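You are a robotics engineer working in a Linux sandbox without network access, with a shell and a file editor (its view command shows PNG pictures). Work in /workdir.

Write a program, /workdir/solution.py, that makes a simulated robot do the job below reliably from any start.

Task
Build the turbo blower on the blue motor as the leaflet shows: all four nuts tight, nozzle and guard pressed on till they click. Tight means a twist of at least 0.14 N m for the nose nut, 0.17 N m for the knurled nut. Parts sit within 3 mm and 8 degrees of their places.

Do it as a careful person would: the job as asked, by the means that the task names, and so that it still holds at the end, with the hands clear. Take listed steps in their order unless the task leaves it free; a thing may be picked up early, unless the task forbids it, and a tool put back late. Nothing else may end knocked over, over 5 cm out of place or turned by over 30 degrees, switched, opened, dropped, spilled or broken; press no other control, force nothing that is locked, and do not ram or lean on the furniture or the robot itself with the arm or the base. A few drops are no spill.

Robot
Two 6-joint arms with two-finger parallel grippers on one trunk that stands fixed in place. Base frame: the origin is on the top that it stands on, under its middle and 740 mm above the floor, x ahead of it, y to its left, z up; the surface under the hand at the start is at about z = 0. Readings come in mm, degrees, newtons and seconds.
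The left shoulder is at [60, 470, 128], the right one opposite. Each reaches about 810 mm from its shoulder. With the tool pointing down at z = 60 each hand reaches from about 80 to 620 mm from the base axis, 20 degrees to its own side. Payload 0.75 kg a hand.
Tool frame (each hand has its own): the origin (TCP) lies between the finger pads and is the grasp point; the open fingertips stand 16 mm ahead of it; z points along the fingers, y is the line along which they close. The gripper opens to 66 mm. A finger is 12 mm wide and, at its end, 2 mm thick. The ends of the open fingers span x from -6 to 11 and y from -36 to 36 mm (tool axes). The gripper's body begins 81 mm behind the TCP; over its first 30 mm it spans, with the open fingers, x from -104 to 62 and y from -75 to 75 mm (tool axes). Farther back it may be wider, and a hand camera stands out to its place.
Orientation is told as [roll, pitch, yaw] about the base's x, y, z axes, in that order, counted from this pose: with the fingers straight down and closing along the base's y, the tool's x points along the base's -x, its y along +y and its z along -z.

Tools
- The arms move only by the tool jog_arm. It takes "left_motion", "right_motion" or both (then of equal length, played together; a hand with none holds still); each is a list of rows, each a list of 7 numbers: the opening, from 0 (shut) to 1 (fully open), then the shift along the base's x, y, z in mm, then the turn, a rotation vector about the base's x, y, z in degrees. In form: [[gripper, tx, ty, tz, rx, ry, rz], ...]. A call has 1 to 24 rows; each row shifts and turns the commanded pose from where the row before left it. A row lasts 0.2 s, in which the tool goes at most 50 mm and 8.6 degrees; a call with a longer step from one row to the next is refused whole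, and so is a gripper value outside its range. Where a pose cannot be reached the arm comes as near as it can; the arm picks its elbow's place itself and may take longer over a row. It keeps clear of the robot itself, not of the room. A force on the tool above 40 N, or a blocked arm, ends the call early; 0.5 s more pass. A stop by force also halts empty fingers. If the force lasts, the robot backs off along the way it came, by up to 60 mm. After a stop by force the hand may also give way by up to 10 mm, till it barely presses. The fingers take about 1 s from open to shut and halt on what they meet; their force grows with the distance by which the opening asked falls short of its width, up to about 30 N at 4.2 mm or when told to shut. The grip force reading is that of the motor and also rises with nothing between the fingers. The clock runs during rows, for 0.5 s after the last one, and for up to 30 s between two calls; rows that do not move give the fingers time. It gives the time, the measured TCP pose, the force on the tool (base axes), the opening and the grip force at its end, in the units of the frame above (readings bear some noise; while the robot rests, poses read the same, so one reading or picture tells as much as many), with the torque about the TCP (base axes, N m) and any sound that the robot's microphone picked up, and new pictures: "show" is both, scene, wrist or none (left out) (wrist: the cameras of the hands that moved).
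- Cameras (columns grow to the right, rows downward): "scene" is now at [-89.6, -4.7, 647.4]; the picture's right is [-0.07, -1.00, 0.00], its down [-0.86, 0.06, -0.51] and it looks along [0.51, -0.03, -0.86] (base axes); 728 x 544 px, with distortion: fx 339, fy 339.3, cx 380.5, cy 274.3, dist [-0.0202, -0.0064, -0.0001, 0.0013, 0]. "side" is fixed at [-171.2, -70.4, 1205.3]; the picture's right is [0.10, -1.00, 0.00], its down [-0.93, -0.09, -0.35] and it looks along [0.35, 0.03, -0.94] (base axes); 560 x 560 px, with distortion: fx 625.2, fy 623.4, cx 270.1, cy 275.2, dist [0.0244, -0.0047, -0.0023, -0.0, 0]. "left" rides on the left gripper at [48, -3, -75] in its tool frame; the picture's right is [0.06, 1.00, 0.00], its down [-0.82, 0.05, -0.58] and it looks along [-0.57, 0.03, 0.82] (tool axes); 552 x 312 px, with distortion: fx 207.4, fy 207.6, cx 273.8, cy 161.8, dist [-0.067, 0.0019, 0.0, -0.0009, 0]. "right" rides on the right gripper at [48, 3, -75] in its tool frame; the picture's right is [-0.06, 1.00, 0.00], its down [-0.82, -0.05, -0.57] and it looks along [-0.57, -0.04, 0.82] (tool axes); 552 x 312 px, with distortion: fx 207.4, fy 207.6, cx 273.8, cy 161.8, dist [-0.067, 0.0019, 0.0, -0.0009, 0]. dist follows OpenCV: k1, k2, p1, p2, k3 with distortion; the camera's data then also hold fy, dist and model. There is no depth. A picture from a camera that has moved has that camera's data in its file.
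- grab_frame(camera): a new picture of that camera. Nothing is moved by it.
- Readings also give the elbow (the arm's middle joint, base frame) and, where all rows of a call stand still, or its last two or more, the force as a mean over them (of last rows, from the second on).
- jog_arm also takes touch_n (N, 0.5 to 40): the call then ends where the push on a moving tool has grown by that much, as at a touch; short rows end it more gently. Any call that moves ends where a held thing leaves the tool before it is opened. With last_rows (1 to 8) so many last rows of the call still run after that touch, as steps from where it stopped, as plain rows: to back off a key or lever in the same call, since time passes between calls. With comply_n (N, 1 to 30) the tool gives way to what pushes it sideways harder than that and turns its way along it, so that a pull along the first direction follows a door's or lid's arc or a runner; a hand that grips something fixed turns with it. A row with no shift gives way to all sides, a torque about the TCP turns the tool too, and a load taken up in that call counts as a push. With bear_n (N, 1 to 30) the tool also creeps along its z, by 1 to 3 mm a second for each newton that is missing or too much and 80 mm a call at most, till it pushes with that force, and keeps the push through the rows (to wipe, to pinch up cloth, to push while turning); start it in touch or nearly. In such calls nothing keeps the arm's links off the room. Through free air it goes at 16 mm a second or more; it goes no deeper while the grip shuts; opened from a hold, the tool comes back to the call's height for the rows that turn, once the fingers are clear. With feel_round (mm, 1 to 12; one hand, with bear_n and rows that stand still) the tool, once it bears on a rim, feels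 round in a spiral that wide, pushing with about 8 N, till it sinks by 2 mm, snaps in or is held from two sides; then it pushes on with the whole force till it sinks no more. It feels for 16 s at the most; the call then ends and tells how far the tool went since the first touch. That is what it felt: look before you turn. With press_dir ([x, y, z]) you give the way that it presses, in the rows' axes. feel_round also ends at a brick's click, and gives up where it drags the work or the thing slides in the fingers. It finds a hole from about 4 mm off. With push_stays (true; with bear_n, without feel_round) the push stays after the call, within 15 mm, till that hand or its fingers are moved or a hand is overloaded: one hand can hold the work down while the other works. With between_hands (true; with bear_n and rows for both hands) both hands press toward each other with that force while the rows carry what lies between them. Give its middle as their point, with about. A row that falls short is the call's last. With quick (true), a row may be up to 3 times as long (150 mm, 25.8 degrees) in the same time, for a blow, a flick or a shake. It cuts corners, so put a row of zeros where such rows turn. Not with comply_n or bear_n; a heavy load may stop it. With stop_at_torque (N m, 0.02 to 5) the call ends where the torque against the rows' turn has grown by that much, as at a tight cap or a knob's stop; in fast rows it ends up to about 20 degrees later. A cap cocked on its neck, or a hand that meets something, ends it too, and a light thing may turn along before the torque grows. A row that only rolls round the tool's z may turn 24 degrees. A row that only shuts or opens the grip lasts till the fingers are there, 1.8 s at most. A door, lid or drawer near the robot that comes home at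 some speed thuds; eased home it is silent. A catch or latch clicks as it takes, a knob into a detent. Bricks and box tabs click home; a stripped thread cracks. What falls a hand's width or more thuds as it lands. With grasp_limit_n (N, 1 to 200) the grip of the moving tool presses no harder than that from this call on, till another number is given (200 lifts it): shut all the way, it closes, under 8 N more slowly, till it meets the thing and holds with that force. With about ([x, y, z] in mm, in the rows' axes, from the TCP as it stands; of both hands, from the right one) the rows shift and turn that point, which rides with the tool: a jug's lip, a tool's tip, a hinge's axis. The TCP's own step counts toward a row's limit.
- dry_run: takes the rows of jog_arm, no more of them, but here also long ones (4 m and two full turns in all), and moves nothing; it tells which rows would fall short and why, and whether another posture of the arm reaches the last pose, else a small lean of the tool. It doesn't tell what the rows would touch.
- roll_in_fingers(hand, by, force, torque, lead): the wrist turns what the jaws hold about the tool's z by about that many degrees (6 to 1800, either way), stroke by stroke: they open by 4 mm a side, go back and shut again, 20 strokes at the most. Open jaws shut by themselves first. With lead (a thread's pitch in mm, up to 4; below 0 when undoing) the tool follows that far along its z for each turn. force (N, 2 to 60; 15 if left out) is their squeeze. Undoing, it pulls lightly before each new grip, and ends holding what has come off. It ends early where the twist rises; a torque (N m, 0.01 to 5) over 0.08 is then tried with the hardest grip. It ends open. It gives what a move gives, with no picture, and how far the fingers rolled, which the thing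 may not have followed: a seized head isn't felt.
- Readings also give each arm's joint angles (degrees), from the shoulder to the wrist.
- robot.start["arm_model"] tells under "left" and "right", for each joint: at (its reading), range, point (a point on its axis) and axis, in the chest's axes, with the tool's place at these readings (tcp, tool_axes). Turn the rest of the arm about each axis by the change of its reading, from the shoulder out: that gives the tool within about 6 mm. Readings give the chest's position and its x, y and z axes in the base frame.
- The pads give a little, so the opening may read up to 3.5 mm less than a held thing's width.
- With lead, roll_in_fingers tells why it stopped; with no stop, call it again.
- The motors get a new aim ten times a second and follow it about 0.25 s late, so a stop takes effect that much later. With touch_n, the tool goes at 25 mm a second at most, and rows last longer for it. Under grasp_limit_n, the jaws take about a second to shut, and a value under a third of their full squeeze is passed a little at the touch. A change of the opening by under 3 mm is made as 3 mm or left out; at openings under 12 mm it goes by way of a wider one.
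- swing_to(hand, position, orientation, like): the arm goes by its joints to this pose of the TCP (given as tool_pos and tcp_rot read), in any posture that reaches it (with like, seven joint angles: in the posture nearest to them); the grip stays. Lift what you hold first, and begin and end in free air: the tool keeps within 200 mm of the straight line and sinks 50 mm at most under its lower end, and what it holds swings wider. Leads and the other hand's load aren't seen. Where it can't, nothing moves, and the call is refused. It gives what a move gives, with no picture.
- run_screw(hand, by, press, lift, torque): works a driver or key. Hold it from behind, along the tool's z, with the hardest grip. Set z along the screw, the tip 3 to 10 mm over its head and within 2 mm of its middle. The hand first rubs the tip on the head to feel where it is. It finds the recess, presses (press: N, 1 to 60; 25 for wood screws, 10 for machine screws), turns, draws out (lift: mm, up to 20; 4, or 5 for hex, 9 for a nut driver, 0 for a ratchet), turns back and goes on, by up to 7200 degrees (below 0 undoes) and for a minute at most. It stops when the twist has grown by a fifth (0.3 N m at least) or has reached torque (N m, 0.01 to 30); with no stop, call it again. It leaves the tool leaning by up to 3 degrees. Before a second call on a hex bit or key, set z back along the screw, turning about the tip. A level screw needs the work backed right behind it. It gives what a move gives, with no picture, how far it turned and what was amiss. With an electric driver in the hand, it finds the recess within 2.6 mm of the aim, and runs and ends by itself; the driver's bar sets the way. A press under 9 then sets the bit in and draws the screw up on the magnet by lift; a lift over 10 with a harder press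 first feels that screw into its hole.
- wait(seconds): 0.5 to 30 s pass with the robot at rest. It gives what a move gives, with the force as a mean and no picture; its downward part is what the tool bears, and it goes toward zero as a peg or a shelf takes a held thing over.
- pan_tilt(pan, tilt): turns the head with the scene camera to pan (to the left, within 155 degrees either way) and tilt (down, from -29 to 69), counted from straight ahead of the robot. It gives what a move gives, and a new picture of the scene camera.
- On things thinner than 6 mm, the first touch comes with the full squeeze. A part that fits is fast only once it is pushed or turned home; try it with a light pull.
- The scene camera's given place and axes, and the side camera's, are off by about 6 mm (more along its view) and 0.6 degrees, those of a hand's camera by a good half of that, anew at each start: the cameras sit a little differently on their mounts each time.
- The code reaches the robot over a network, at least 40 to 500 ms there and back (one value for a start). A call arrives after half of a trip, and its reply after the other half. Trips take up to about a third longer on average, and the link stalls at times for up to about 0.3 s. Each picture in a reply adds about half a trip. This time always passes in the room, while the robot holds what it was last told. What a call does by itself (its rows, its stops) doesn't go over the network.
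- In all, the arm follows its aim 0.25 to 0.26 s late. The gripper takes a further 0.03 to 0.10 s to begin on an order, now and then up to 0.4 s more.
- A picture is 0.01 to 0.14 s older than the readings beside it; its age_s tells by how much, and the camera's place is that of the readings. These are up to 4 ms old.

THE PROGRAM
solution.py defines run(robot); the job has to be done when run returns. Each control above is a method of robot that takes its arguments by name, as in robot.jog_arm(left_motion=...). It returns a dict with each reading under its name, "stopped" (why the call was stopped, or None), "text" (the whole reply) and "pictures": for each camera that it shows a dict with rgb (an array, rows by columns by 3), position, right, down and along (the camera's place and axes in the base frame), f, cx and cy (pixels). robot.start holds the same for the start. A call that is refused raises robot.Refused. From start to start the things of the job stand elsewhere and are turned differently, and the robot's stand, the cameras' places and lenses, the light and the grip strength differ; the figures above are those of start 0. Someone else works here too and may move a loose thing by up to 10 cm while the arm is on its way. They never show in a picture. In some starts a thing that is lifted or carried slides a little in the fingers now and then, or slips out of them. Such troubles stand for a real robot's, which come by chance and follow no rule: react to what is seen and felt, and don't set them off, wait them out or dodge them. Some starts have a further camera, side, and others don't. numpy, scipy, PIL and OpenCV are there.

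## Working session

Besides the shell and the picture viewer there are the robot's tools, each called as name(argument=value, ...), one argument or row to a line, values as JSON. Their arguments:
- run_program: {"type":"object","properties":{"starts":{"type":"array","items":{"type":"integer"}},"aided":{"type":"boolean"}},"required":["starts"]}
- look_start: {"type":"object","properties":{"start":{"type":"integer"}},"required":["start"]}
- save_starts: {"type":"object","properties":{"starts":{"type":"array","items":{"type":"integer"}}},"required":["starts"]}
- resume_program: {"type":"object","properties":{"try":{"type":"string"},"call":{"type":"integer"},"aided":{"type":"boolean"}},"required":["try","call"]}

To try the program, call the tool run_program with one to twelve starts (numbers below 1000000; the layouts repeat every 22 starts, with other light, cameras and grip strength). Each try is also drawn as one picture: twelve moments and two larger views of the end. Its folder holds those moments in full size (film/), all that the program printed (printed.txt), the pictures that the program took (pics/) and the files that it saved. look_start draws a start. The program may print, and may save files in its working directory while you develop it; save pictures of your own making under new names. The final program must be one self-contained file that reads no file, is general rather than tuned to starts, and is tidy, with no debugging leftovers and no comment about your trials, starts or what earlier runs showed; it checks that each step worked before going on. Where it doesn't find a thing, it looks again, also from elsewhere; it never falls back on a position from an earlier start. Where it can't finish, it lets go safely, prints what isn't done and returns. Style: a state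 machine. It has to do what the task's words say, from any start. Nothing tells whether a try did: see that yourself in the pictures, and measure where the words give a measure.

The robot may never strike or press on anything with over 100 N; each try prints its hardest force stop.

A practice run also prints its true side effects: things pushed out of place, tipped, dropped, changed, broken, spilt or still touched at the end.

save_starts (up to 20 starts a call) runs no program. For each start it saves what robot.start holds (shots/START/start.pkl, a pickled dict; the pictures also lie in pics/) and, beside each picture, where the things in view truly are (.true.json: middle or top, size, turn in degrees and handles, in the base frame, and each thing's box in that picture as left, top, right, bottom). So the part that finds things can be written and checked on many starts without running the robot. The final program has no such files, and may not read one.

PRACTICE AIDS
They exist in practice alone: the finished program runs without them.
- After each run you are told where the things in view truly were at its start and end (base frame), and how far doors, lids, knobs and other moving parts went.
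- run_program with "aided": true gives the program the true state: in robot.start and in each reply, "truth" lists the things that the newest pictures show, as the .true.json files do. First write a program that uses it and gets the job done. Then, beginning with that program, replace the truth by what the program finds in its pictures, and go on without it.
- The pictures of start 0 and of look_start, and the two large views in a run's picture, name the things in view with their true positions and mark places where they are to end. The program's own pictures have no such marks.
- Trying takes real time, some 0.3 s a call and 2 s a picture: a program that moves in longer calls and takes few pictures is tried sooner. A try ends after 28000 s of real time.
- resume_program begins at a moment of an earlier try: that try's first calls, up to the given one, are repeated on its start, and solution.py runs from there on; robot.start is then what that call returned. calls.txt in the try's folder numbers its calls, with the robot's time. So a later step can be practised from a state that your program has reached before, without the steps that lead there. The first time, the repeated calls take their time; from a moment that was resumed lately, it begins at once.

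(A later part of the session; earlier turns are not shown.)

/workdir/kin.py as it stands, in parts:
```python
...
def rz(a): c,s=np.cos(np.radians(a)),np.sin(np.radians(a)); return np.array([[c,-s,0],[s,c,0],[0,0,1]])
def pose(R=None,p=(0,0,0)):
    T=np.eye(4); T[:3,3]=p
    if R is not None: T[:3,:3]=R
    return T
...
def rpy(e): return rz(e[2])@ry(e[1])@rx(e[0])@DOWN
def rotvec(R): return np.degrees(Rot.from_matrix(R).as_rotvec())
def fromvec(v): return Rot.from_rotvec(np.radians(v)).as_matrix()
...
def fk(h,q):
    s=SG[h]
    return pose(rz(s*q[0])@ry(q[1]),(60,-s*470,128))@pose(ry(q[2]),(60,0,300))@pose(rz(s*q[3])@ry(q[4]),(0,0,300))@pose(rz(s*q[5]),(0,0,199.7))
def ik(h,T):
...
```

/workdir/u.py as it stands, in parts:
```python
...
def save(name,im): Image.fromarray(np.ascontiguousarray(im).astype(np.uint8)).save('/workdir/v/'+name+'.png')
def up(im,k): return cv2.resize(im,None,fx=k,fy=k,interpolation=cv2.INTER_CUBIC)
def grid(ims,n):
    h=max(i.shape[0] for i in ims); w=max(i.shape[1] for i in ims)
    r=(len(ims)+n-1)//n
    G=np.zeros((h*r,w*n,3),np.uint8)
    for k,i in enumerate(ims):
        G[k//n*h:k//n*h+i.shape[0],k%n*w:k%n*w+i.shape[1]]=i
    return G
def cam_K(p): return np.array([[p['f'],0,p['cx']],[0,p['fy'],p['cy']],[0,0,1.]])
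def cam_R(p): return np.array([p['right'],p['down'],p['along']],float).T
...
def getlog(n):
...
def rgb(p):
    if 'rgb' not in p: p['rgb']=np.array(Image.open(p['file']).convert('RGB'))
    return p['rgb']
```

View /workdir/v/a.png

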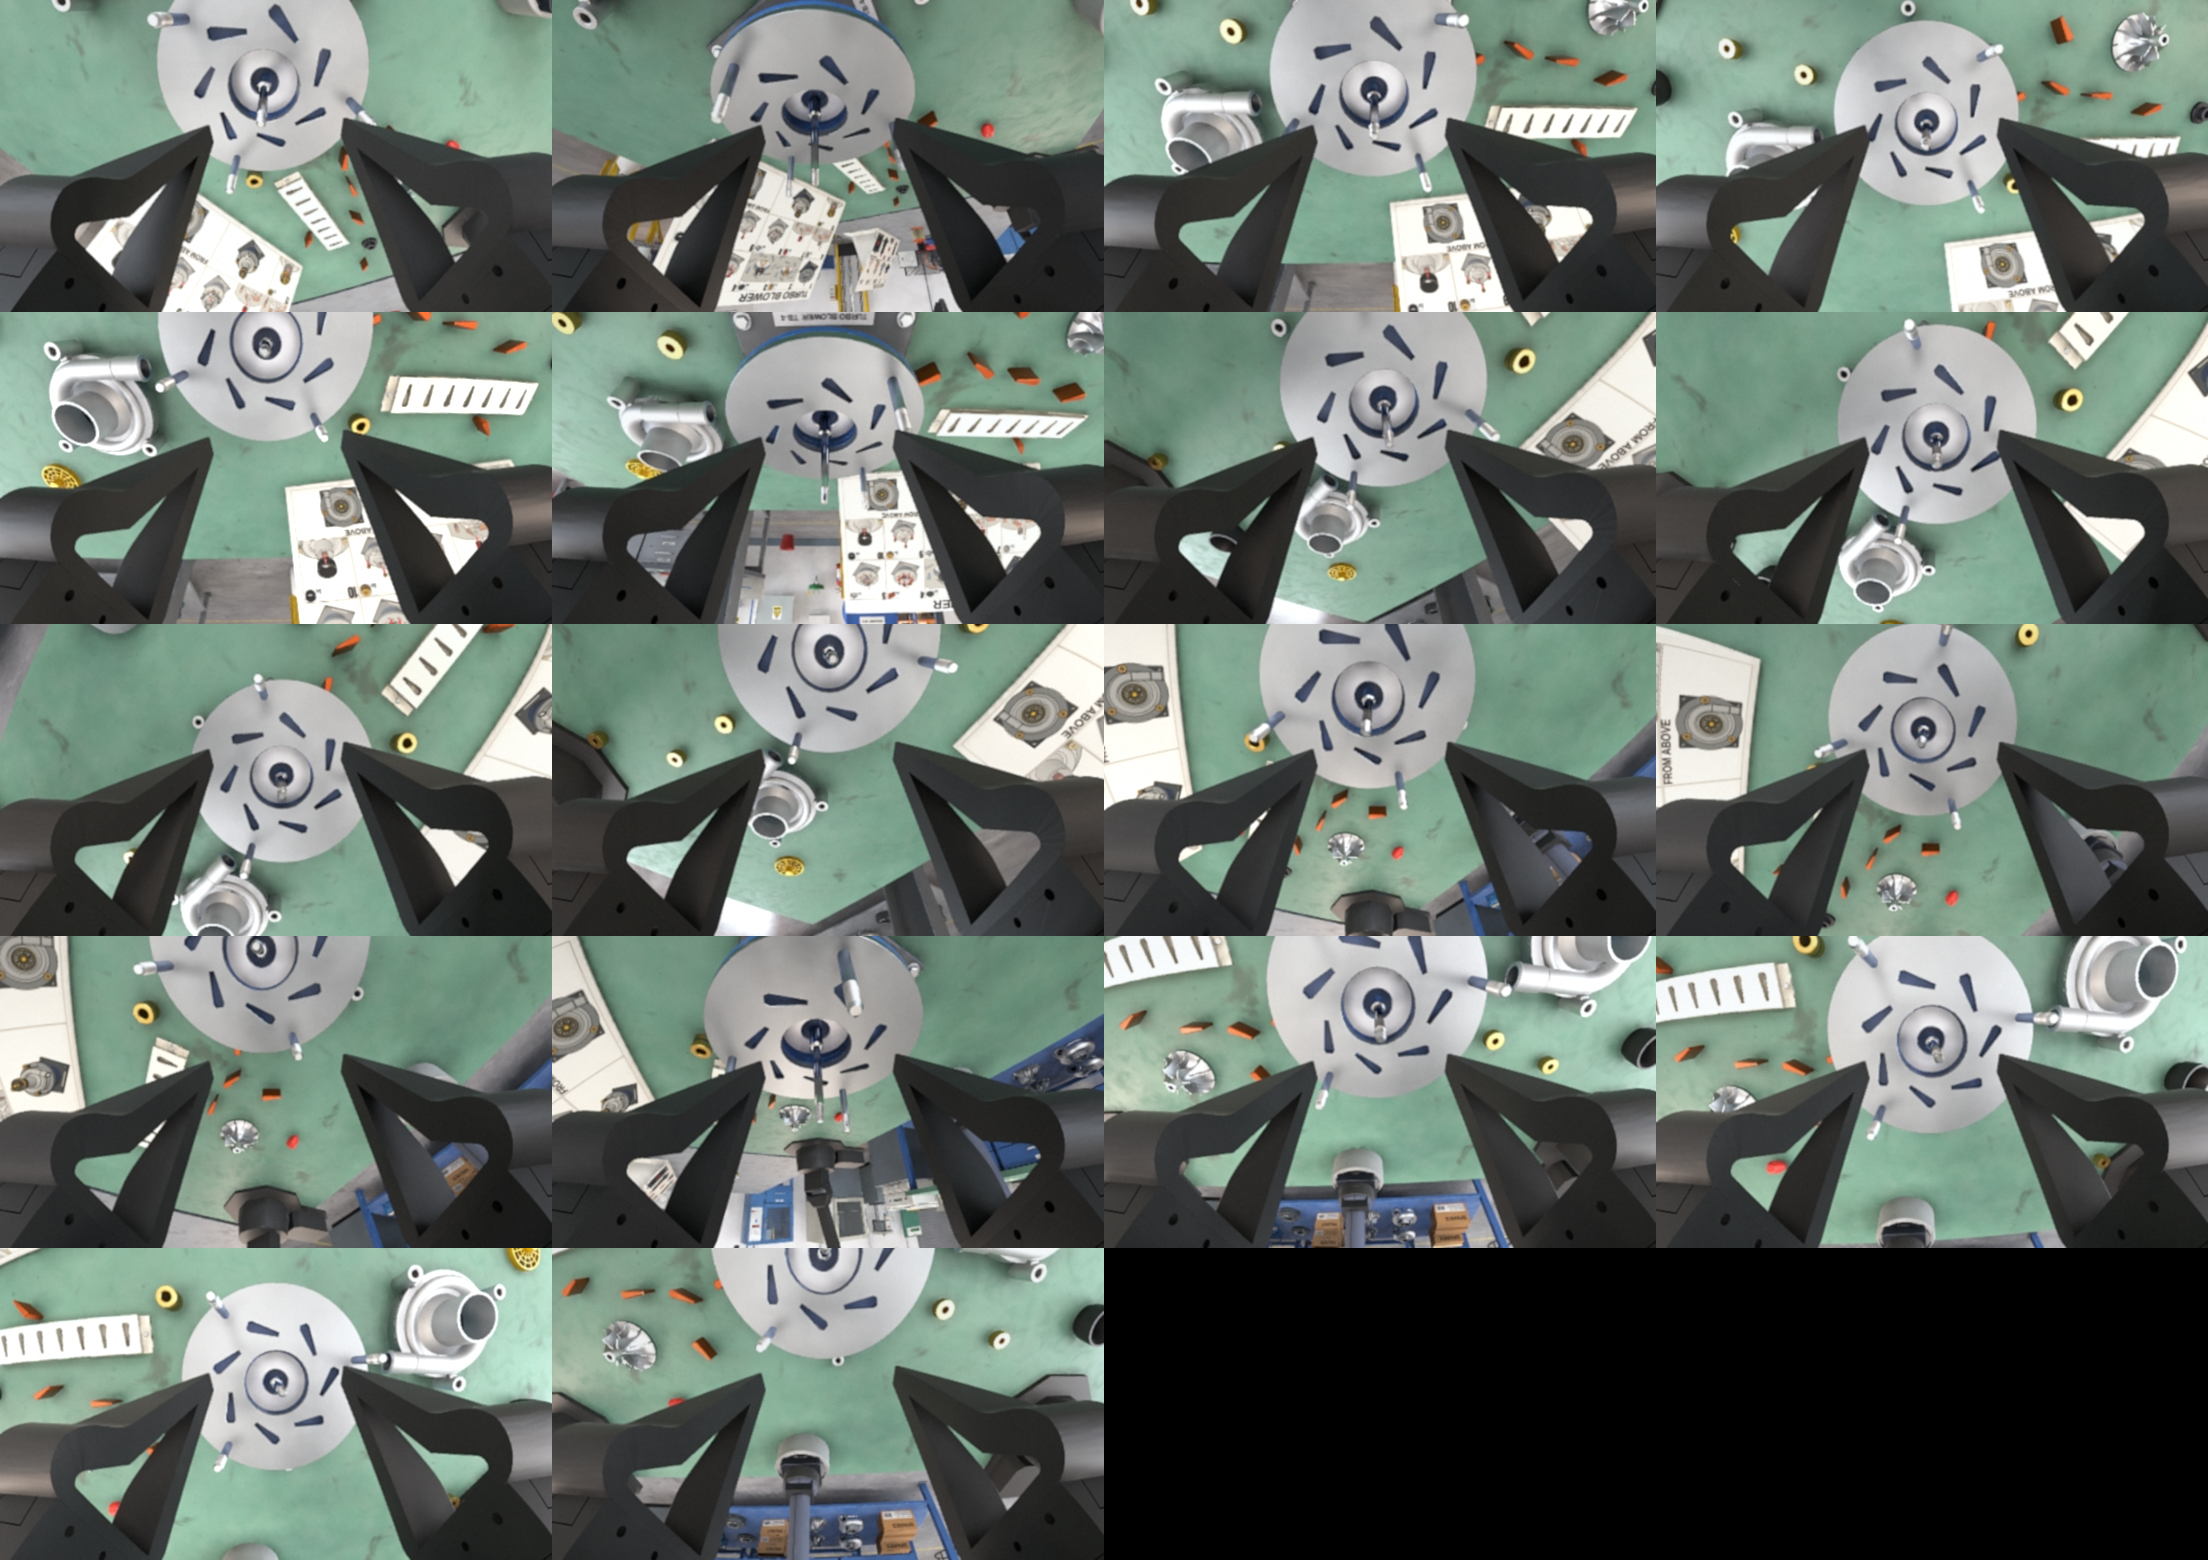

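```bash
cd /workdir; cat >> kin.py <<'E'
def jac(h,q):
    T=fk(h,q); J=np.zeros((6,6))
    for j in range(6):
        d=np.array(q,float); d[j]+=1e-3; U=fk(h,d)
        J[:3,j]=(U[:3,3]-T[:3,3])/np.radians(1e-3)/1000; J[3:,j]=rotvec(U[:3,:3]@T[:3,:3].T)/1e-3
    return J
E
cat > an1.py <<'E'
from u import *; from kin import *
np.set_printoptions(precision=2,suppress=True,linewidth=200)
L=getlog(5); h='right'
rows=[]
for i,e in enumerate(L):
    if e['name']=='note' and e['tag']=='cmd' and e['kw']['h']==h:
        r=L[i-1]['r']; Tc=e['kw']['T']; qc=ik(h,Tc); T=pose(rpy(r[h+'_tcp_rot']),r[h+'_tool_pos']); qr=np.delete(r[h+'_joint angles'],2)
        tau=jac(h,qr).T@np.r_[r[h+'_contact_force'],r[h+'_torque']]
        k=len(rows); rows.append(1)
        if k<5 or 23<k<60 or k>136: print(k,'%.1f'%r['time_s'],T[:3,3]-Tc[:3,3],rotvec(Tc[:3,:3].T@T[:3,:3]),'dq',qr-qc,'tau',tau)
E
python3 an1.py
```

```text
0 4.2 [-0.9 -0.5 -1.8] [ 0.4  0.2 -0.2] dq [ 0.07  0.24  0.08  0.    0.19 -0.13] tau [ 0.52 -2.01 -3.97  0.28 -2.19  0.05]
1 5.3 [ 0.8  -1.92 -2.5 ] [0.4 0.3 0.3] dq [-0.23  0.14  0.28  0.1   0.09  0.07] tau [ 0.09 -1.31 -2.92  0.   -1.7  -0.03]
2 6.4 [-1.7 -0.6 -3.4] [ 0.4  0.2 -0.1] dq [ 0.17  0.14  0.38  0.   -0.11 -0.03] tau [0.29 1.15 1.07 0.06 0.16 0.04]
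3 7.5 [-1.42  0.05 -4.8 ] [ 0.4  0.2 -0.1] dq [ 0.17  0.24  0.68 -0.   -0.41 -0.03] tau [ 0.28 -1.78 -4.2   0.19 -2.51  0.03]
4 8.7 [ 1.6 -3.1 -6.1] [0.6 0.3 0.2] dq [-0.33  0.14  0.98  0.   -0.41 -0.13] tau [-0.43 -1.13 -4.4  -0.11 -3.05 -0.02]
24 31.2 [-2.35 -2.81  8.62] [-0.96 -0.46 -0.02] dq [-0.03 -1.66  1.08  0.1  -0.41 -0.03] tau [ 0.59 -2.27 -1.5   0.27  0.12  0.03]
25 32.4 [ -1.   -0.9 -15.2] [ 1.7   1.1  -0.02] dq [-0.03  1.34  0.88  0.1  -0.21 -0.03] tau [ 0.01  3.54  1.52 -0.12 -0.83  0.  ]
26 33.5 [ -0.47  -0.57 -13.45] [ 1.46  0.86 -0.01] dq [-0.03  1.04  0.88  0.1  -0.21 -0.03] tau [ 0.05  1.94  0.16 -0.01 -1.01  0.05]
27 34.6 [-2.3 -3.3  8.1] [-0.7 -0.4 -0. ] dq [-0.03 -1.46  0.88  0.   -0.21 -0.03] tau [ 0.28 -1.9  -0.89  0.13  0.5  -0.01]
28 35.8 [-1.77 -3.17  6.12] [-0.56 -0.36 -0.  ] dq [-0.03 -1.26  0.88  0.   -0.21 -0.03] tau [0.26 0.82 3.3  0.13 2.24 0.01]
29 36.9 [-1.62 -2.63  7.73] [-0.91 -0.51 -0.  ] dq [-0.03 -1.46  0.88  0.   -0.41 -0.03] tau [-0.49 -1.96 -0.96 -0.2   0.46  0.01]
30 38.0 [-1.38 -2.88  7.05] [-0.87 -0.57  0.  ] dq [-0.03 -1.36  0.98  0.   -0.51 -0.03] tau [ 0.35 -0.74  0.81  0.17  1.05  0.04]
31 39.2 [-1.32 -2.62  7.07] [-0.82 -0.52  0.  ] dq [-0.03 -1.36  0.98 -0.   -0.51 -0.03] tau [ 0.08 -0.82  0.52  0.04  0.87  0.01]
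32 40.3 [-1.46 -2.65  6.69] [-0.78 -0.48 -0.  ] dq [-0.03 -1.36  0.98  0.   -0.51 -0.03] tau [-0.27 -0.97  0.6  -0.06  1.04  0.03]
33 41.4 [-1.39 -2.96  7.31] [-0.84 -0.54 -0.  ] dq [-0.03 -1.46  0.98  0.   -0.51 -0.03] tau [ 0.   -2.14 -1.21 -0.01  0.15 -0.02]
34 42.5 [-1.63 -3.33  7.26] [-0.82 -0.49 -0.  ] dq [-0.03 -1.56  1.18  0.   -0.51 -0.03] tau [-0.17 -2.21 -1.76 -0.09 -0.1   0.01]
35 43.7 [-1.67 -3.    7.1 ] [-0.91 -0.54 -0.  ] dq [-0.03 -1.56  1.18  0.   -0.61 -0.03] tau [-0.04 -2.06 -1.4  -0.03  0.12 -0.02]
36 44.8 [-1.81 -3.46  5.24] [-0.69 -0.39 -0.01] dq [-0.03 -1.46  1.38 -0.   -0.71 -0.03] tau [-0.   -0.    1.8   0.05  1.36  0.02]
37 45.9 [-1.55 -3.33  4.78] [-0.58 -0.45 -0.01] dq [-0.03 -1.36  1.28 -0.   -0.61 -0.03] tau [ 0.29  0.28  2.72  0.16  2.08 -0.01]
38 47.0 [-1.69 -3.39  5.52] [-0.66 -0.5  -0.01] dq [-0.03 -1.46  1.28 -0.   -0.61 -0.03] tau [ 0.07 -1.1   0.67  0.06  1.27  0.02]
39 48.2 [-1.97 -3.8   3.2 ] [-0.21 -0.14 -0.01] dq [-0.03 -1.16  1.28  0.   -0.31 -0.03] tau [-0.09  2.03  5.71 -0.04  3.71 -0.  ]
40 49.3 [-1.55 -2.99  2.27] [-0.05 -0.09 -0.01] dq [-0.03 -0.86  0.88 -0.   -0.21 -0.03] tau [0.38 1.99 5.12 0.15 3.21 0.01]
41 50.4 [-1.31 -2.77 -0.25] [ 0.2   0.07 -0.01] dq [-0.03 -0.56  0.88  0.   -0.21 -0.03] tau [-0.26  1.01  2.77 -0.08  1.72  0.03]
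42 51.5 [-1.47 -2.14 -2.77] [ 0.26  0.33 -0.01] dq [-0.03 -0.26  0.88  0.1  -0.21 -0.03] tau [ 0.21 -0.45 -1.27  0.01 -0.87  0.01]
43 52.7 [-1.03 -2.2  -5.19] [ 0.62  0.38 -0.01] dq [-0.03  0.04  0.88 -0.   -0.21 -0.03] tau [-0.04  0.38 -0.63  0.08 -0.74 -0.  ]
44 53.8 [-0.67 -1.65 -7.41] [ 0.77  0.44 -0.01] dq [-0.03  0.34  0.88 -0.   -0.41 -0.13] tau [-0.26  0.68 -0.9  -0.11 -1.21  0.04]
45 54.9 [-0.51 -1.48 -9.82] [ 1.03  0.6  -0.01] dq [-0.03  0.64  0.88 -0.   -0.41 -0.13] tau [ 0.14  0.65 -2.34  0.01 -2.56  0.02]
46 56.1 [ -1.5  -1.8 -11.2] [ 1.3   1.   -0.01] dq [-0.03  0.84  0.88  0.2  -0.11 -0.13] tau [ 0.64  0.46 -2.14  0.2  -1.94  0.03]
47 57.2 [ -0.65  -1.28 -10.47] [0.94 0.64 0.03] dq [-0.03  0.74  0.88  0.1  -0.41 -0.13] tau [-0.24 -0.83 -5.22 -0.16 -3.88  0.04]
48 58.3 [ -1.8  -3.7 -15.9] [ 1.7   1.   -0.01] dq [-0.03  0.74  1.98  0.1  -0.61 -0.13] tau [-0.08  2.68  1.07  0.08 -0.31  0.03]
49 59.4 [ -1.63  -3.11 -17.54] [ 1.76  1.16 -0.  ] dq [-0.03  0.74  2.18  0.1  -0.81 -0.13] tau [-0.31  3.25  1.07 -0.17 -0.65  0.03]
50 60.6 [  0.3  -0.8 -10.8] [ 0.7  0.5 -0. ] dq [-0.13  0.64  1.08  0.1  -0.81 -0.13] tau [ 0.48 -0.87 -4.93  0.27 -4.08  0.02]
51 61.7 [  0.21  -1.57 -11.43] [ 0.94  0.54 -0.01] dq [-0.13  0.64  1.28  0.   -0.81 -0.13] tau [-0.11 -1.06 -4.91 -0.05 -3.71  0.03]
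52 62.9 [  0.52  -1.23 -10.27] [ 0.69  0.49 -0.01] dq [-0.13  0.54  1.08  0.   -0.81 -0.13] tau [-0.06 -0.91 -5.15 -0.01 -4.01  0.06]
53 64.0 [ 0.63 -1.49 -9.12] [ 0.83  0.33 -0.01] dq [-0.13  0.54  0.88 -0.1  -0.51 -0.13] tau [-0.01  0.59 -1.37  0.03 -1.69 -0.05]
54 65.1 [ 1.05 -0.74 -7.47] [ 0.58  0.18 -0.01] dq [-0.13  0.54  0.68 -0.1  -0.51 -0.13] tau [-0.06 -0.81 -4.25  0.04 -3.17 -0.01]
55 66.3 [ 0.27 -0.68 -7.12] [ 0.52  0.32 -0.02] dq [-0.13  0.54  0.58  0.1  -0.41 -0.13] tau [-0.06 -1.21 -4.47 -0.06 -3.26  0.02]
56 67.4 [-0.1  -0.61 -7.18] [ 0.46  0.46 -0.03] dq [-0.13  0.44  0.68  0.2  -0.51 -0.13] tau [ 0.49 -0.1  -2.59  0.09 -2.37 -0.02]
57 68.5 [ 0.08 -0.92 -6.87] [ 0.48  0.41 -0.03] dq [-0.13  0.44  0.68  0.1  -0.51 -0.13] tau [ 0.   -0.86 -4.42  0.09 -3.44 -0.  ]
58 69.6 [ 0.16 -0.73 -6.36] [ 0.49  0.36 -0.03] dq [-0.13  0.44  0.68  0.1  -0.41 -0.13] tau [-0.18 -1.05 -4.24 -0.02 -3.16  0.02]
59 70.8 [ 0.33 -0.74 -6.54] [ 0.51  0.31 -0.03] dq [-0.13  0.44  0.68  0.1  -0.51 -0.13] tau [-0.25 -1.24 -4.5   0.01 -3.02  0.02]
137 159.0 [-1.1 -2.6 -2.7] [0.2 0.2 0.4] dq [-0.03 -0.36  1.08  0.1  -0.41  0.27] tau [-0.01  0.68  0.42 -0.08  0.03  0.03]
138 160.2 [-1.5 -2.3 -2.6] [0.1 0.3 0.3] dq [-0.03 -0.36  1.08  0.2  -0.41  0.27] tau [-0.15 -0.03  0.49 -0.08  0.54  0.07]
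139 173.8 [-0.6 -4.1  2.7] [-1.   0.2  0.5] dq [-0.58 -0.65  0.59  1.    0.36 -0.08] tau [-0.51  2.45  5.75 -0.18  3.78  0.02]
140 175.8 [-2.   -1.58 -8.  ] [-1.1   1.6   0.02] dq [-0.5   0.88  0.17  1.55  0.74 -1.41] tau [ 0.63  0.17 -4.47  0.23 -2.68 -0.02]
141 178.8 [-4.2 -3.3  3.1] [-0.4 -0.4 -0.4] dq [ 0.22 -1.55  2.09 -0.1  -1.04 -0.18] tau [-0.1   2.04  5.71 -0.14  3.89 -0.03]
142 180.4 [-2.9 -2.3  2.5] [-0.33 -0.5   0.1 ] dq [ 0.2  -1.6   2.32 -0.24 -1.22  0.01] tau [ 1.5   2.84  5.77 -0.13  4.28  0.04]
143 182.0 [-1.5 -1.1  3. ] [-0.4  0.1 -0.1] dq [-0.05 -0.48  0.32  0.4  -0.04 -0.05] tau [ 0.19 -2.4  -2.36  0.14 -1.12 -0.07]
144 184.1 [ -1.6  -3.4 -10.2] [ 1.18  0.09 -0.91] dq [ 0.19  0.5   1.23 -0.17 -0.33 -0.04] tau [ 1.62  0.08 -4.79 -0.3  -3.48 -0.01]
145 186.7 [-3.1 -3.6  3.4] [-0.5 -0.9 -0.2] dq [ 0.52 -1.15  1.39 -0.9  -0.34  0.22] tau [ 0.47  2.19  5.53  0.15  3.7  -0.05]
146 188.4 [ -0.5   0.  -13.8] [ 1.33 -1.29  0.7 ] dq [ 0.47  1.22  0.39 -0.89 -0.09  0.67] tau [-0.78 -0.89 -5.77  0.25 -4.51  0.06]
147 190.1 [  0.43  -0.86 -13.7 ] [ 1.46 -1.18  1.2 ] dq [ 0.24  1.27  0.3  -0.86  0.12  0.77] tau [-0.38  1.07 -2.5   0.17 -2.79  0.02]
148 192.0 [-0.34 -3.6  -1.8 ] [ 0.2 -0.7  0.3] dq [ 0.07 -0.34  1.06 -0.6  -0.22  0.17] tau [ 0.07  2.6   4.34  0.12  2.28 -0.07]
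149 197.7 [-1.9 -4.5  4. ] [-1.7 -0.1  0.3] dq [-0.48  0.35 -1.21  0.9   2.46 -0.08] tau [-0.08  1.55  4.49  0.01  3.29 -0.  ]
150 199.3 [-1.  -3.1  3.5] [-1.87 -0.4  -0.1 ] dq [-0.55  1.04 -2.47  1.14  2.76 -0.61] tau [-1.45  2.58  5.63  0.06  4.54 -0.02]
151 201.0 [-1.5 -5.2  4.1] [-2.    0.39  0.31] dq [-0.39  1.23 -3.    0.8   3.67  0.11] tau [-0.07  2.8   5.59 -0.13  5.28 -0.  ]
152 203.0 [ -2.5   -0.48 -11.7 ] [-3.52  0.37  0.83] dq [ 0.08  2.34 -1.31  0.1   2.46  0.39] tau [-0.86  0.37 -3.73  0.33 -2.96  0.01]
153 206.0 [-2.7 -4.7  2.3] [-1.8  -1.01  0.38] dq [ 0.02  0.65 -1.41 -0.1   2.86  0.32] tau [-0.36  2.35  5.63 -0.04  3.81 -0.01]
154 207.8 [  0.3  -1.1 -14.2] [-3.43 -1.88 -0.74] dq [-0.1   2.96 -2.2   0.26  3.17 -0.8 ] tau [ 1.19 -0.57 -5.49 -0.08 -4.38 -0.03]
155 209.4 [ -0.7  -0.7 -13.7] [-3.39 -1.97 -0.98] dq [-0.16  2.86 -2.22  0.53  3.24 -0.93] tau [ 1.03 -0.52 -5.36 -0.45 -4.29  0.02]
156 211.4 [-3.1 -5.2  3.6] [-1.8  -0.9  -0.01] dq [ 0.08  0.43 -1.32  0.    2.89 -0.02] tau [0.21 1.64 5.19 0.05 3.5  0.06]
```

```bash
cd /workdir; cat > an2.py <<'E'
from u import *; from kin import *
L=getlog(5); h='right'
P=[e['r']['pictures'][h] for e in L[1:] if 'r' in e and h in e['r']['pictures']]
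save('a',grid([up(rgb(P[8])[40:250,170:390],5),up(rgb(P[5])[0:210,150:400],4.4),up(rgb(P[13])[0:210,140:390],4.4),up(rgb(P[1])[0:210,140:390],4.4)],2))
E
python3 an2.py
```

```text
(no output)
```

View /workdir/v/a.png

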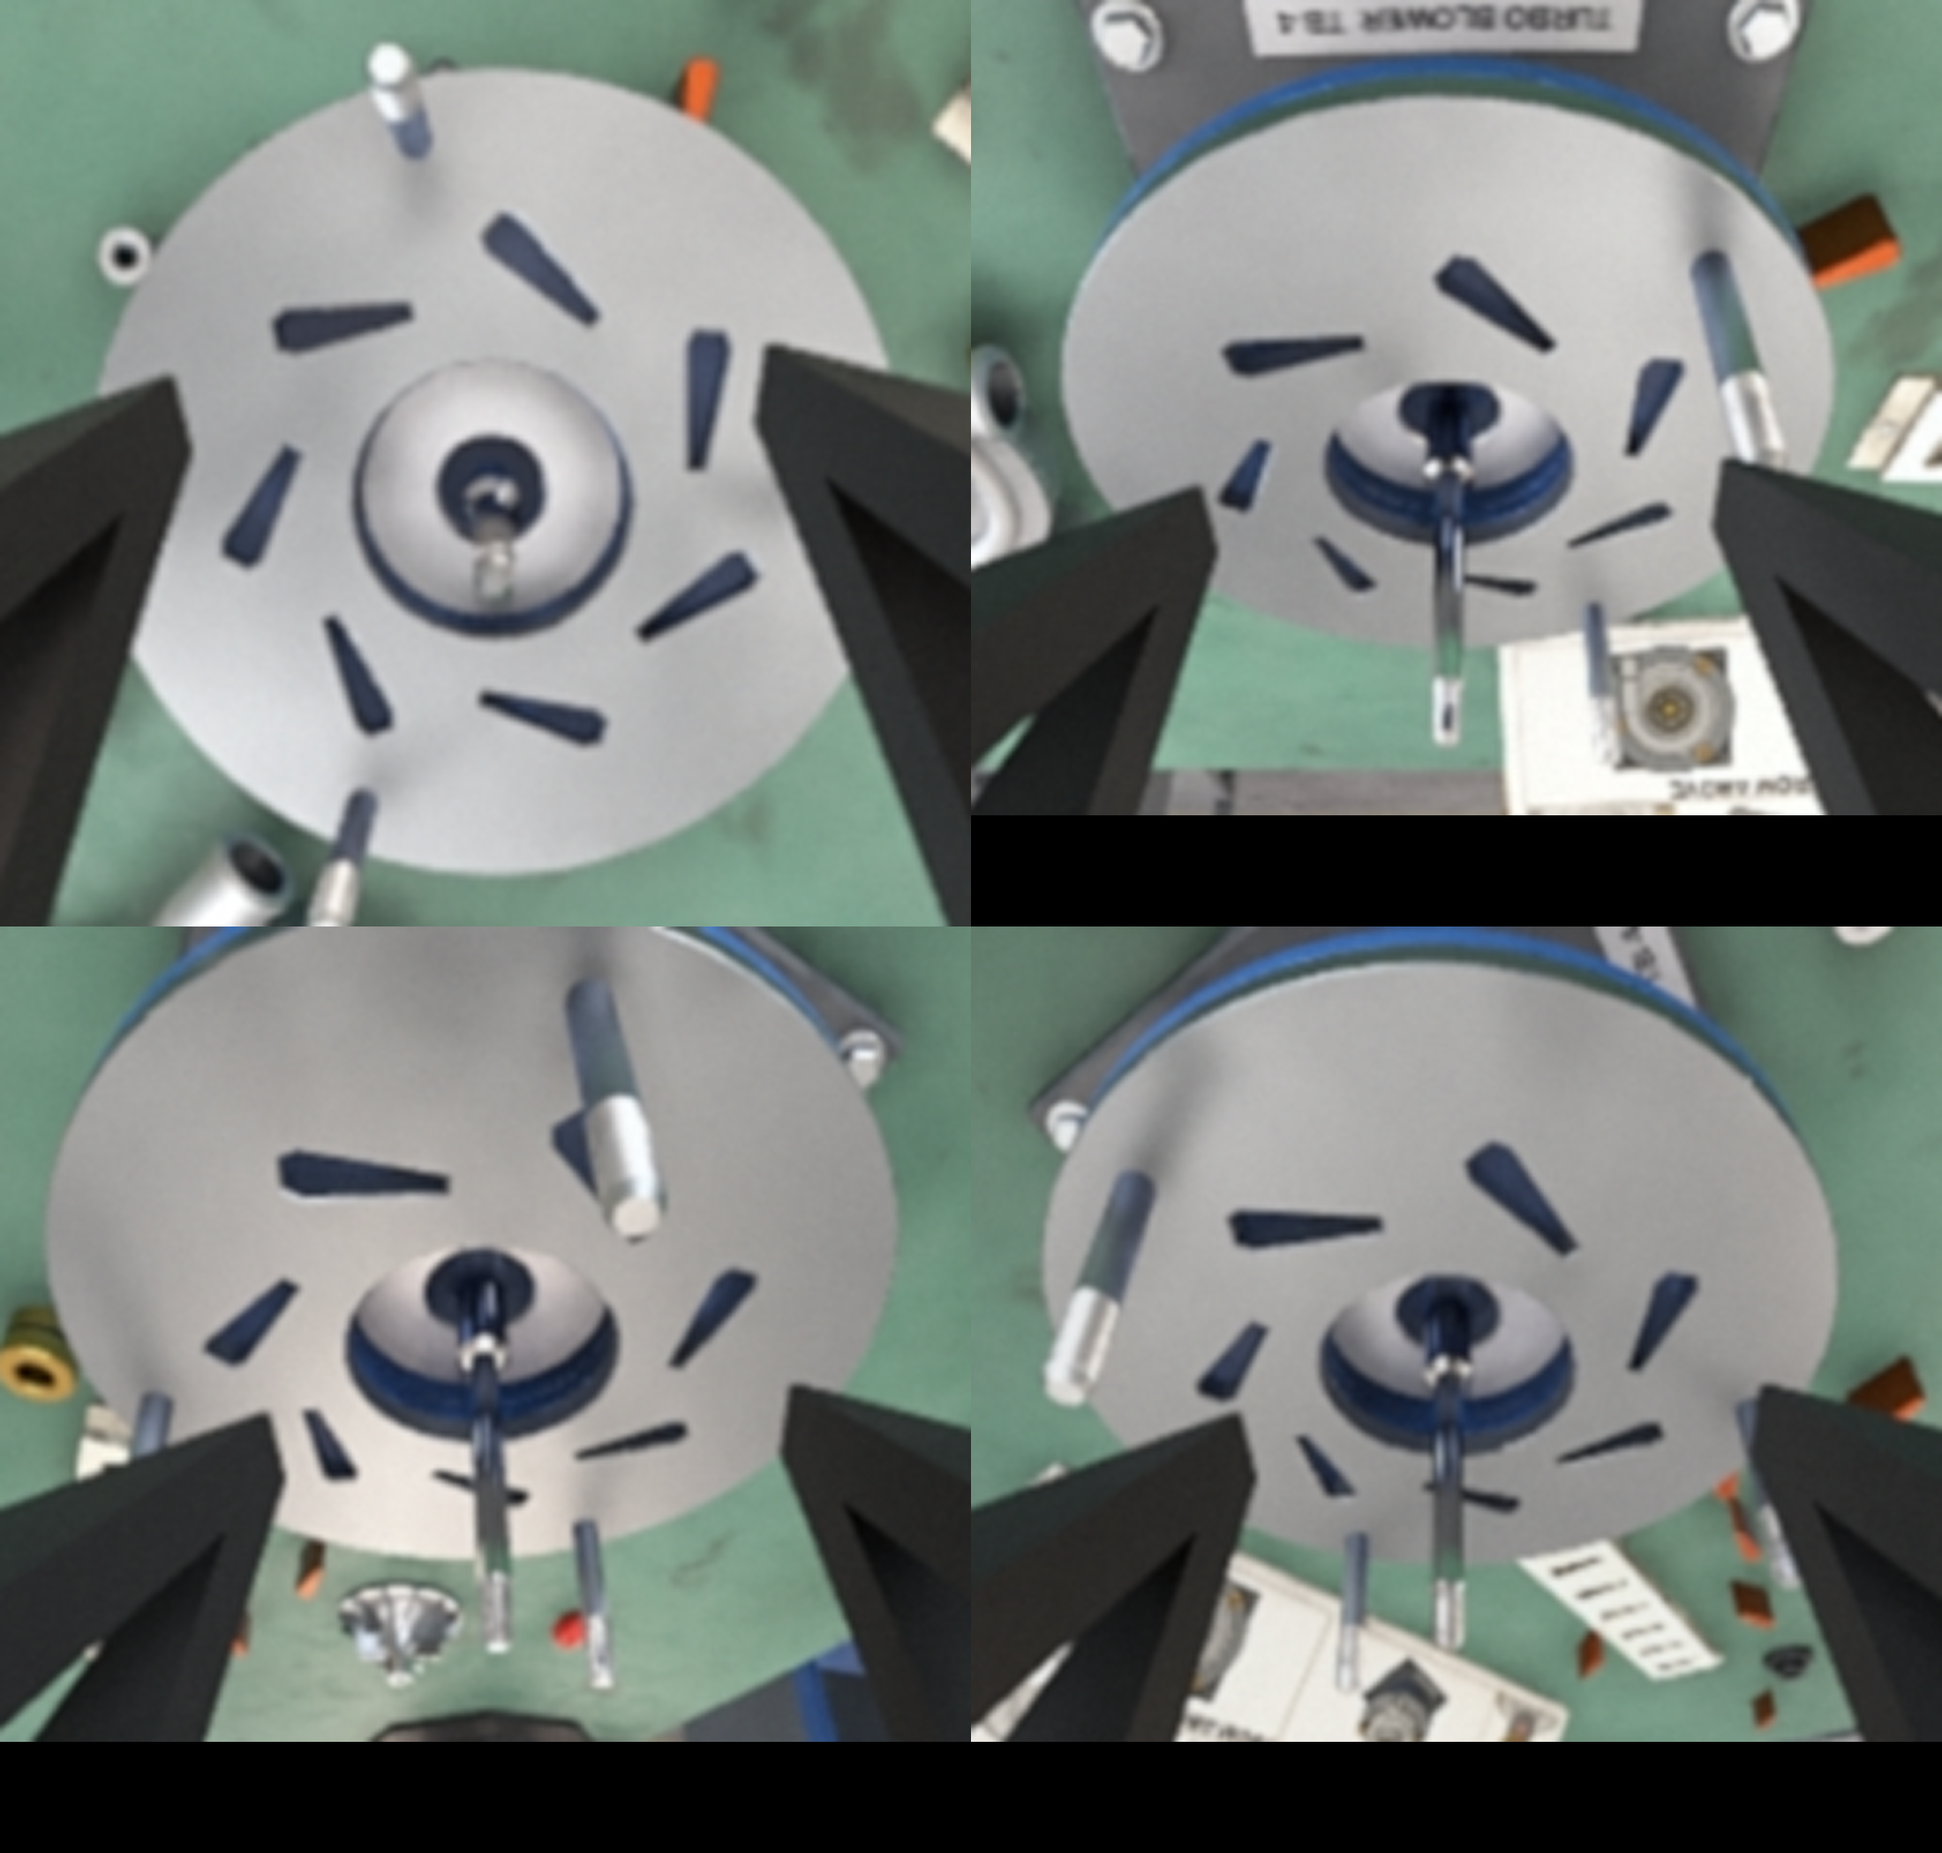

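```bash
cd /workdir; cat > ef.py <<'E'
from u import *; from kin import *
from scipy.optimize import least_squares
from scipy import ndimage as ndi
np.set_printoptions(precision=2,suppress=True,linewidth=200)
def camT(p):
    R=cam_R(p); U,_,V=np.linalg.svd(R); return pose(U@V,p['position'])
def cproj(p,Y):
    x=Y[...,0]/Y[...,2]; y=Y[...,1]/Y[...,2]; r=x*x+y*y; k1,k2,p1,p2,k3=p['dist']; d=1+r*(k1+r*(k2+r*k3))
    return np.stack([p['cx']+p['f']*(x*d+2*p1*x*y+p2*(r+2*x*x)),p['cy']+p['fy']*(y*d+p1*(r+2*y*y)+2*p2*x*y)],-1)
def tp(T,X): return np.asarray(X,float)@T[:3,:3].T+T[:3,3]
inv=np.linalg.inv
def wproj(p,C,X): return cproj(p,tp(inv(C),X))
def rays(p,C,uv):
    n=cv2.undistortPoints(np.array(uv,float).reshape(-1,1,2),cam_K(p),np.array(p['dist'],float))[:,0]
    d=np.c_[n,np.ones(len(n))]@C[:3,:3].T; return d/np.linalg.norm(d,axis=1)[:,None]
def wback(p,C,uv,z):
    d=rays(p,C,uv); return C[:3,3]+d*((z-C[2,3])/d[:,2])[:,None]
def dT(x): return pose(fromvec(x[3:6]),x[:3])
def samp(im,uv):
    uv=uv.astype(np.float32); return cv2.remap(im,uv[...,0],uv[...,1],cv2.INTER_CUBIC,borderMode=cv2.BORDER_REPLICATE)
def rect(p,C,z,c,half,res):
    a=np.arange(half,-half,-res); X,Y=np.meshgrid(c[0]+a,c[1]+a,indexing='ij')
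    return samp(rgb(p),wproj(p,C,np.stack([X,Y,np.full(X.shape,z)],-1)))
def draw(im,uv,k,col=(255,0,0),r=1):
    for a in np.reshape(uv,(-1,2)):
        if np.all(np.abs(a)<5000): cv2.circle(im,(int(((a[0]+.5)*k-.5)*8),int(((a[1]+.5)*k-.5)*8)),int(r*8),col,-1,cv2.LINE_AA,3)
def search(ch,uv,n,R):
    t=np.arange(-R-1,R+1.01,.25); pr=samp(ch,uv[:,None]+n[:,None]*t[None,:,None])
    g=pr[:,8:]-pr[:,:-8]; t=t[4:-4]; i=np.clip(g.argmax(1),1,len(t)-2); k=np.arange(len(i))
    a,b,c=g[k,i-1],g[k,i],g[k,i+1]; o=np.clip(.5*(a-c)/np.minimum(a-2*b+c,-1e-6),-1,1)
    return t[i]+.25*o,np.where((i>1)&(i<len(t)-2),b,0)
def tri(obs):
    A=np.zeros((3,3)); b=np.zeros(3)
    for o,d in obs: M=np.eye(3)-np.outer(d,d); A+=M; b+=M@o
    return np.linalg.solve(A,b)
E
cat > an3.py <<'E'
from ef import *
L=getlog(5); h='right'
E=[e for e in L[1:] if 'r' in e and h in e['r']['pictures']]
P=[e['r']['pictures'][h] for e in E]
ims=[]
for k in (8,3,7,16):
    p=P[k]; im=rect(p,camT(p),62,(313,-46),110,.25)
    for g in range(0,880,80): cv2.line(im,(g,0),(g,880),(255,255,0),1); cv2.line(im,(0,g),(880,g),(255,255,0),1)
    ims.append(im)
save('a',cv2.resize(grid(ims,2),None,fx=.7,fy=.7,interpolation=cv2.INTER_AREA))
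E
python3 an3.py
```

```text
(no output)
```

View /workdir/v/a.png

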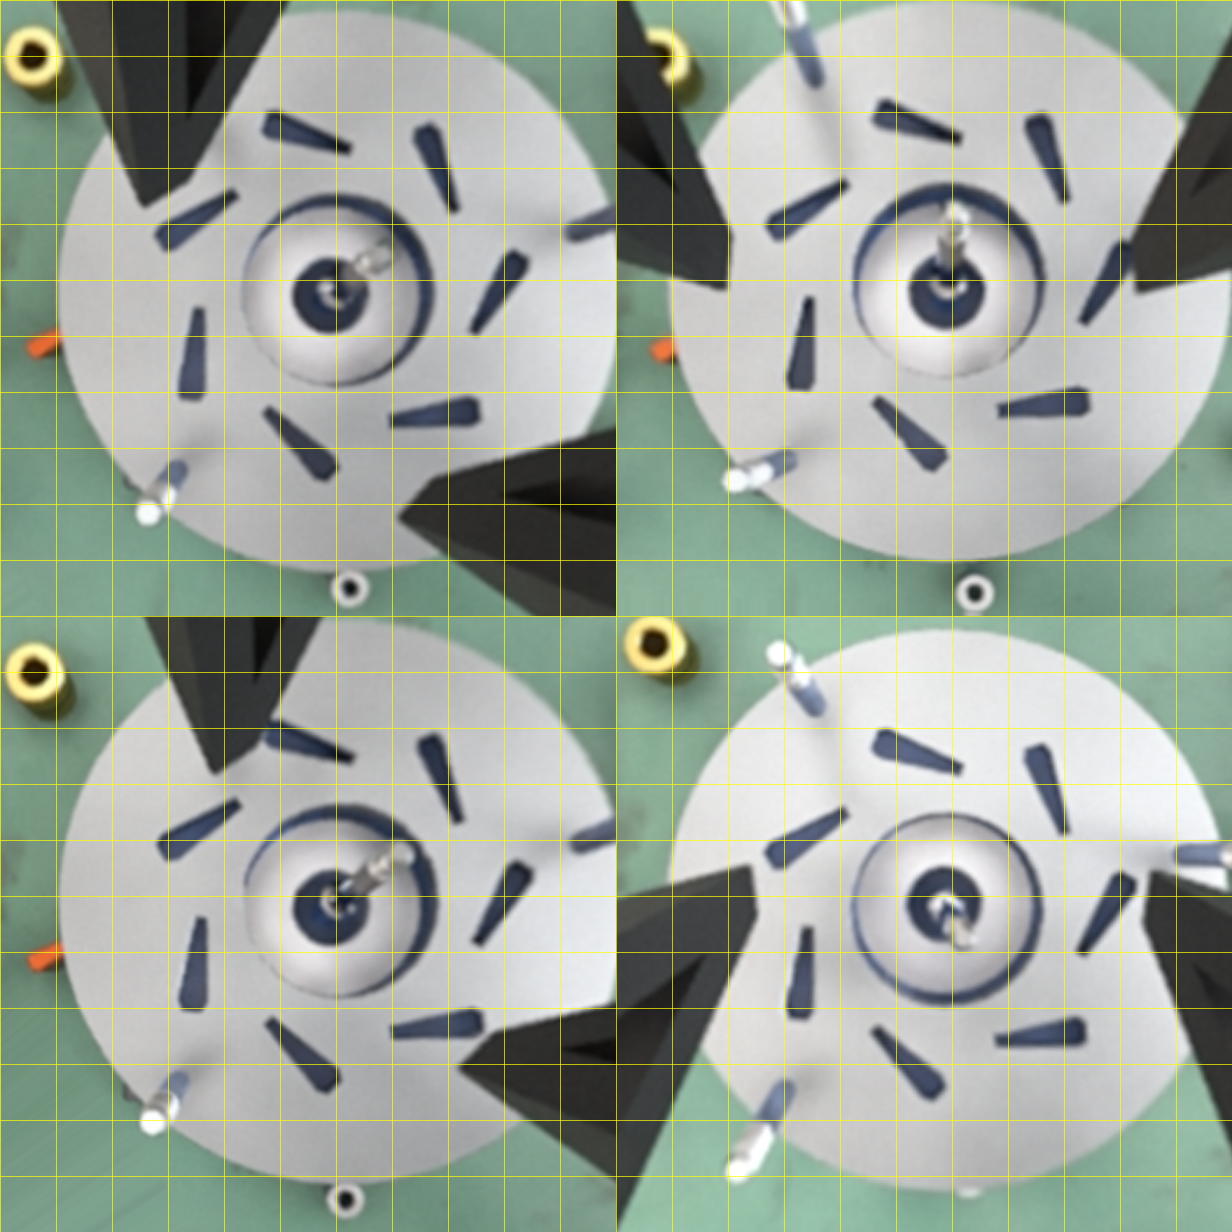

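```bash
cd /workdir; cat > an3.py <<'E'
from ef import *
L=getlog(5); h='right'
E=[e for e in L[1:] if 'r' in e and h in e['r']['pictures']]
P=[e['r']['pictures'][h] for e in E]
med=np.median([rgb(p).astype(float).max(2) for p in P],0); mx=np.sort([rgb(p).astype(float).max(2) for p in P],0)[-3]
fm=ndi.binary_dilation(ndi.binary_opening(mx<95,iterations=2),iterations=4)
def poly_pts(V,step):
    X=[];N=[]
    for (a,b),n in zip(zip(V,np.roll(V,-1,0)),step):
        t=(np.arange(n)+1)/(n+1) if n<3 else np.linspace(.1,.9,n); d=(b-a)/np.linalg.norm(b-a)
        X+=list(a+t[:,None]*(b-a)); N+=[[d[1],-d[0]]]*n
    return np.array(X),np.array(N)
def model(g):
    r,ph,an,Lh,w0,w1,w2,xs,rh=g
    V=np.array([[-Lh,-w0],[xs,-w1],[Lh,-w2],[Lh,w2],[xs,w1],[-Lh,w0]])
    X,N=poly_pts(V,[8,1,1,1,8,1]); XX=[];NN=[]
    for k in range(7):
        R=rz(ph+k*360/7)[:2,:2]; A=rz(an)[:2,:2]
        XX.append((X@A.T+[r,0])@R.T); NN.append(N@A.T@R.T)
    a=np.radians(np.arange(0,360,4)); c=np.c_[np.cos(a),np.sin(a)]
    XX+=[c*100,c[::2]*rh]; NN+=[-c,c[::2]]
    X=np.vstack(XX);N=np.vstack(NN); return np.c_[X,0*X[:,0]],np.c_[N,0*X[:,0]]
g=np.array([56,11,61,16.5,2,5,3,13,34.])
M0=pose(None,(313,-46,62))
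C=[inv(M0)@camT(p) for p in P]
def lin(p): return (rgb(p)/255.).astype(np.float32)
ch=[lin(p)[...,0].copy() for p in P]
# coarse
X,N=model(g)
for i,p in enumerate(P):
    best=[]
    for dx in range(-14,15,1):
        for dy in range(-14,15,1):
            Y=X+[dx,dy,0]; a=wproj(p,C[i],Y+2*N); b=wproj(p,C[i],Y-2*N)
            best.append((np.clip(samp(ch[i],a[None])-samp(ch[i],b[None]),-.2,.2).sum(),dx,dy))
    _,dx,dy=max(best); C[i]=pose(None,(-dx,-dy,0))@C[i]
for it,R in enumerate([5,4,3,3,2,2,2,2]):
    X,N=model(g); obs=[]
    for i,p in enumerate(P):
        uv=wproj(p,C[i],X); t=wproj(p,C[i],X+.1*np.cross([0,0,1],N))-uv; n=np.c_[t[:,1],-t[:,0]]; n/=np.linalg.norm(n,axis=1)[:,None]
        n*=np.sign(((wproj(p,C[i],X+.1*N)-uv)*n).sum(1))[:,None]
        o,s=search(ch[i],uv,n,R); ok=(s>.07)&(uv[:,1]>3)&(uv[:,1]<308)&(samp(fm.astype(np.float32),uv[None])[0]<.1)
        obs.append((ok,(uv+o[:,None]*n)[ok],n[ok]))
    def res(x):
        X,_=model(x[:9] if it>1 else g)
        return np.concatenate([((wproj(p,dT(x[9+6*i:15+6*i])@C[i],X[obs[i][0]])-obs[i][1])*obs[i][2]).sum(1) for i,p in enumerate(P)])
    s=least_squares(res,np.r_[g,np.zeros(6*len(P))],loss='cauchy',f_scale=.3,max_nfev=12)
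    g=s.x[:9]; C=[dT(s.x[9+6*i:15+6*i])@C[i] for i in range(len(P))]
    print(g,np.median(abs(s.fun)),len(s.fun))
pickle.dump((g,C,fm),open('ba5.pkl','wb'))
for i,p in enumerate(P):
    T=pose(rpy(E[i]['r'][h+'_tcp_rot']),E[i]['r'][h+'_tool_pos']); Tt=C[i]@inv(camT(p))@T
    print(i,T[:3,3]-Tt[:3,3],'base',rotvec(Tt[:3,:3]@T[:3,:3].T),'tool',rotvec(T[:3,:3].T@Tt[:3,:3]),E[i]['r'][h+'_joint angles'])
acc=[]
for i,p in enumerate(P):
    im=rect(p,C[i],0,(0,0),110,.25).astype(float); q=dict(p); q['rgb']=fm.astype(np.uint8)*255; q['rgb'][:2]=255; im[rect(q,C[i],0,(0,0),110,.25)>0]=np.nan; acc.append(im)
save('a',np.nan_to_num(np.nanmedian(acc,0)))
E
time python3 an3.py
```

```text
[56.  11.  61.  16.5  2.   5.   3.  13.  34. ] 0.18291044635904924 3720
[56.   13.61 57.58  8.95 -1.57  0.75  7.4  20.71 27.68] 0.17249724147488726 3738
[55.33 14.59 57.35  8.86  0.86  1.37  6.75 20.15 28.41] 0.11182934918342838 1164
[56.66 15.19 61.37 11.83  2.73  2.3   4.75 20.1  28.76] 0.13423768485608514 1803
[57.31 15.48 63.37 11.84  3.46  1.96  6.15 20.52 28.79] 0.13107291822845232 1924
[58.4  15.57 57.91 11.37  3.3   5.04  0.05 23.89 29.06] 0.1409504691153869 1949
[58.47 12.52 56.5  11.81  3.3   6.14 -2.13 20.99 29.58] 0.13615571668317927 2126
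[57.85 11.49 57.03 11.05  3.13  6.15 -1.74 20.02 29.15] 0.14243696203923495 2230
0 [323.08 -48.51  64.72] base [ 0.24 -0.42 -2.37] tool [ 0.23 -0.46  2.36] [58.6, 27.6, 0.0, 57.4, 1.0, 95.3, -0.9]
1 [333.21 -44.26  68.31] base [-0.13 -1.18 -2.77] tool [ 2.1  -0.52  2.1 ] [58.3, -1.5, 0.0, 105.9, 2.2, 52.4, -2.9]
2 [326.9  -53.41  64.99] base [ 0.43 -0.44 -2.51] tool [-0.41 -0.46  2.51] [59.4, 26.7, 0.0, 58.9, -0.1, 93.9, 59.0]
3 [323.83 -53.    63.23] base [ 0.86 -0.4  -2.67] tool [-1.5  -0.41  2.37] [54.5, 35.4, 0.0, 43.5, 12.7, 109.0, 57.9]
4 [323.68 -49.09  62.62] base [ 0.27 -0.56 -2.49] tool [-0.28 -0.57  2.49] [54.4, 37.8, 0.0, 35.9, 0.4, 106.1, 54.4]
5 [217.39 117.11  83.65] base [50.5  17.97 47.71] tool [-66.17  16.47 -22.35] [77.1, 16.0, 0.0, 83.4, -25.1, 77.2, 81.3]
6 [325.42 -57.77  64.69] base [ 0.63 -0.38 -2.47] tool [-0.66  0.22  2.48] [59.7, 27.1, 0.0, 58.2, -0.9, 94.6, 109.4]
7 [322.16 -56.2   64.13] base [ 0.72 -0.58 -2.65] tool [-1.51  0.25  2.35] [53.8, 25.9, 0.0, 62.4, 13.7, 89.7, 104.4]
8 [321.71 -54.96  63.14] base [ 0.95 -1.18 -2.87] tool [-2.55  0.08  2.01] [50.9, 24.8, 0.0, 64.5, 23.7, 87.7, 101.4]
9 [325.24 -51.35  63.75] base [ 0.7  -0.4  -2.19] tool [-0.73  0.29  2.2 ] [53.6, 24.8, 0.0, 59.1, -0.6, 96.6, 103.7]
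10 [317.4  -48.98  64.87] base [ 0.35 -0.46 -2.44] tool [ 0.58 -0.15  2.43] [58.7, 28.6, 0.0, 55.6, 0.9, 97.4, -60.9]
11 [318.43 -51.09  62.86] base [ 0.32 -0.   -2.3 ] tool [-0.42 -0.35  2.26] [63.6, 37.6, 0.0, 39.5, -12.0, 112.3, -60.0]
12 [315.66 -52.54  63.09] base [ 1.08 -0.37 -2.87] tool [ 0.83 -0.86  2.85] [63.6, 39.0, 0.0, 33.5, 0.8, 109.4, -55.9]
13 [316.39 -37.94  70.07] base [ 0.53 -1.04 -2.55] tool [ 2.12 -0.08  1.83] [41.4, 18.7, 0.0, 79.6, 25.1, 81.1, -82.4]
14 [313.95 -54.07  65.26] base [ 0.6  -0.06 -2.68] tool [ 0.64 -0.03  2.67] [59.2, 28.9, 0.0, 55.4, -0.1, 97.8, -120.5]
15 [316.68 -55.12  64.42] base [ 0.17 -0.17 -2.42] tool [-0.38  0.02  2.4 ] [64.5, 25.3, 0.0, 63.5, -13.3, 88.7, -115.9]
16 [318.27 -54.14  62.55] base [-0.04 -0.12 -2.26] tool [-0.92 -0.02  2.06] [67.0, 23.1, 0.0, 67.1, -22.7, 84.2, -112.0]
17 [317.25 -58.45  63.14] base [ 0.64  0.19 -2.59] tool [ 0.68 -0.27  2.57] [64.5, 23.2, 0.0, 60.5, 0.0, 98.3, -115.6]
real	0m17.701s
user	0m23.735s
sys	0m1.499s
```

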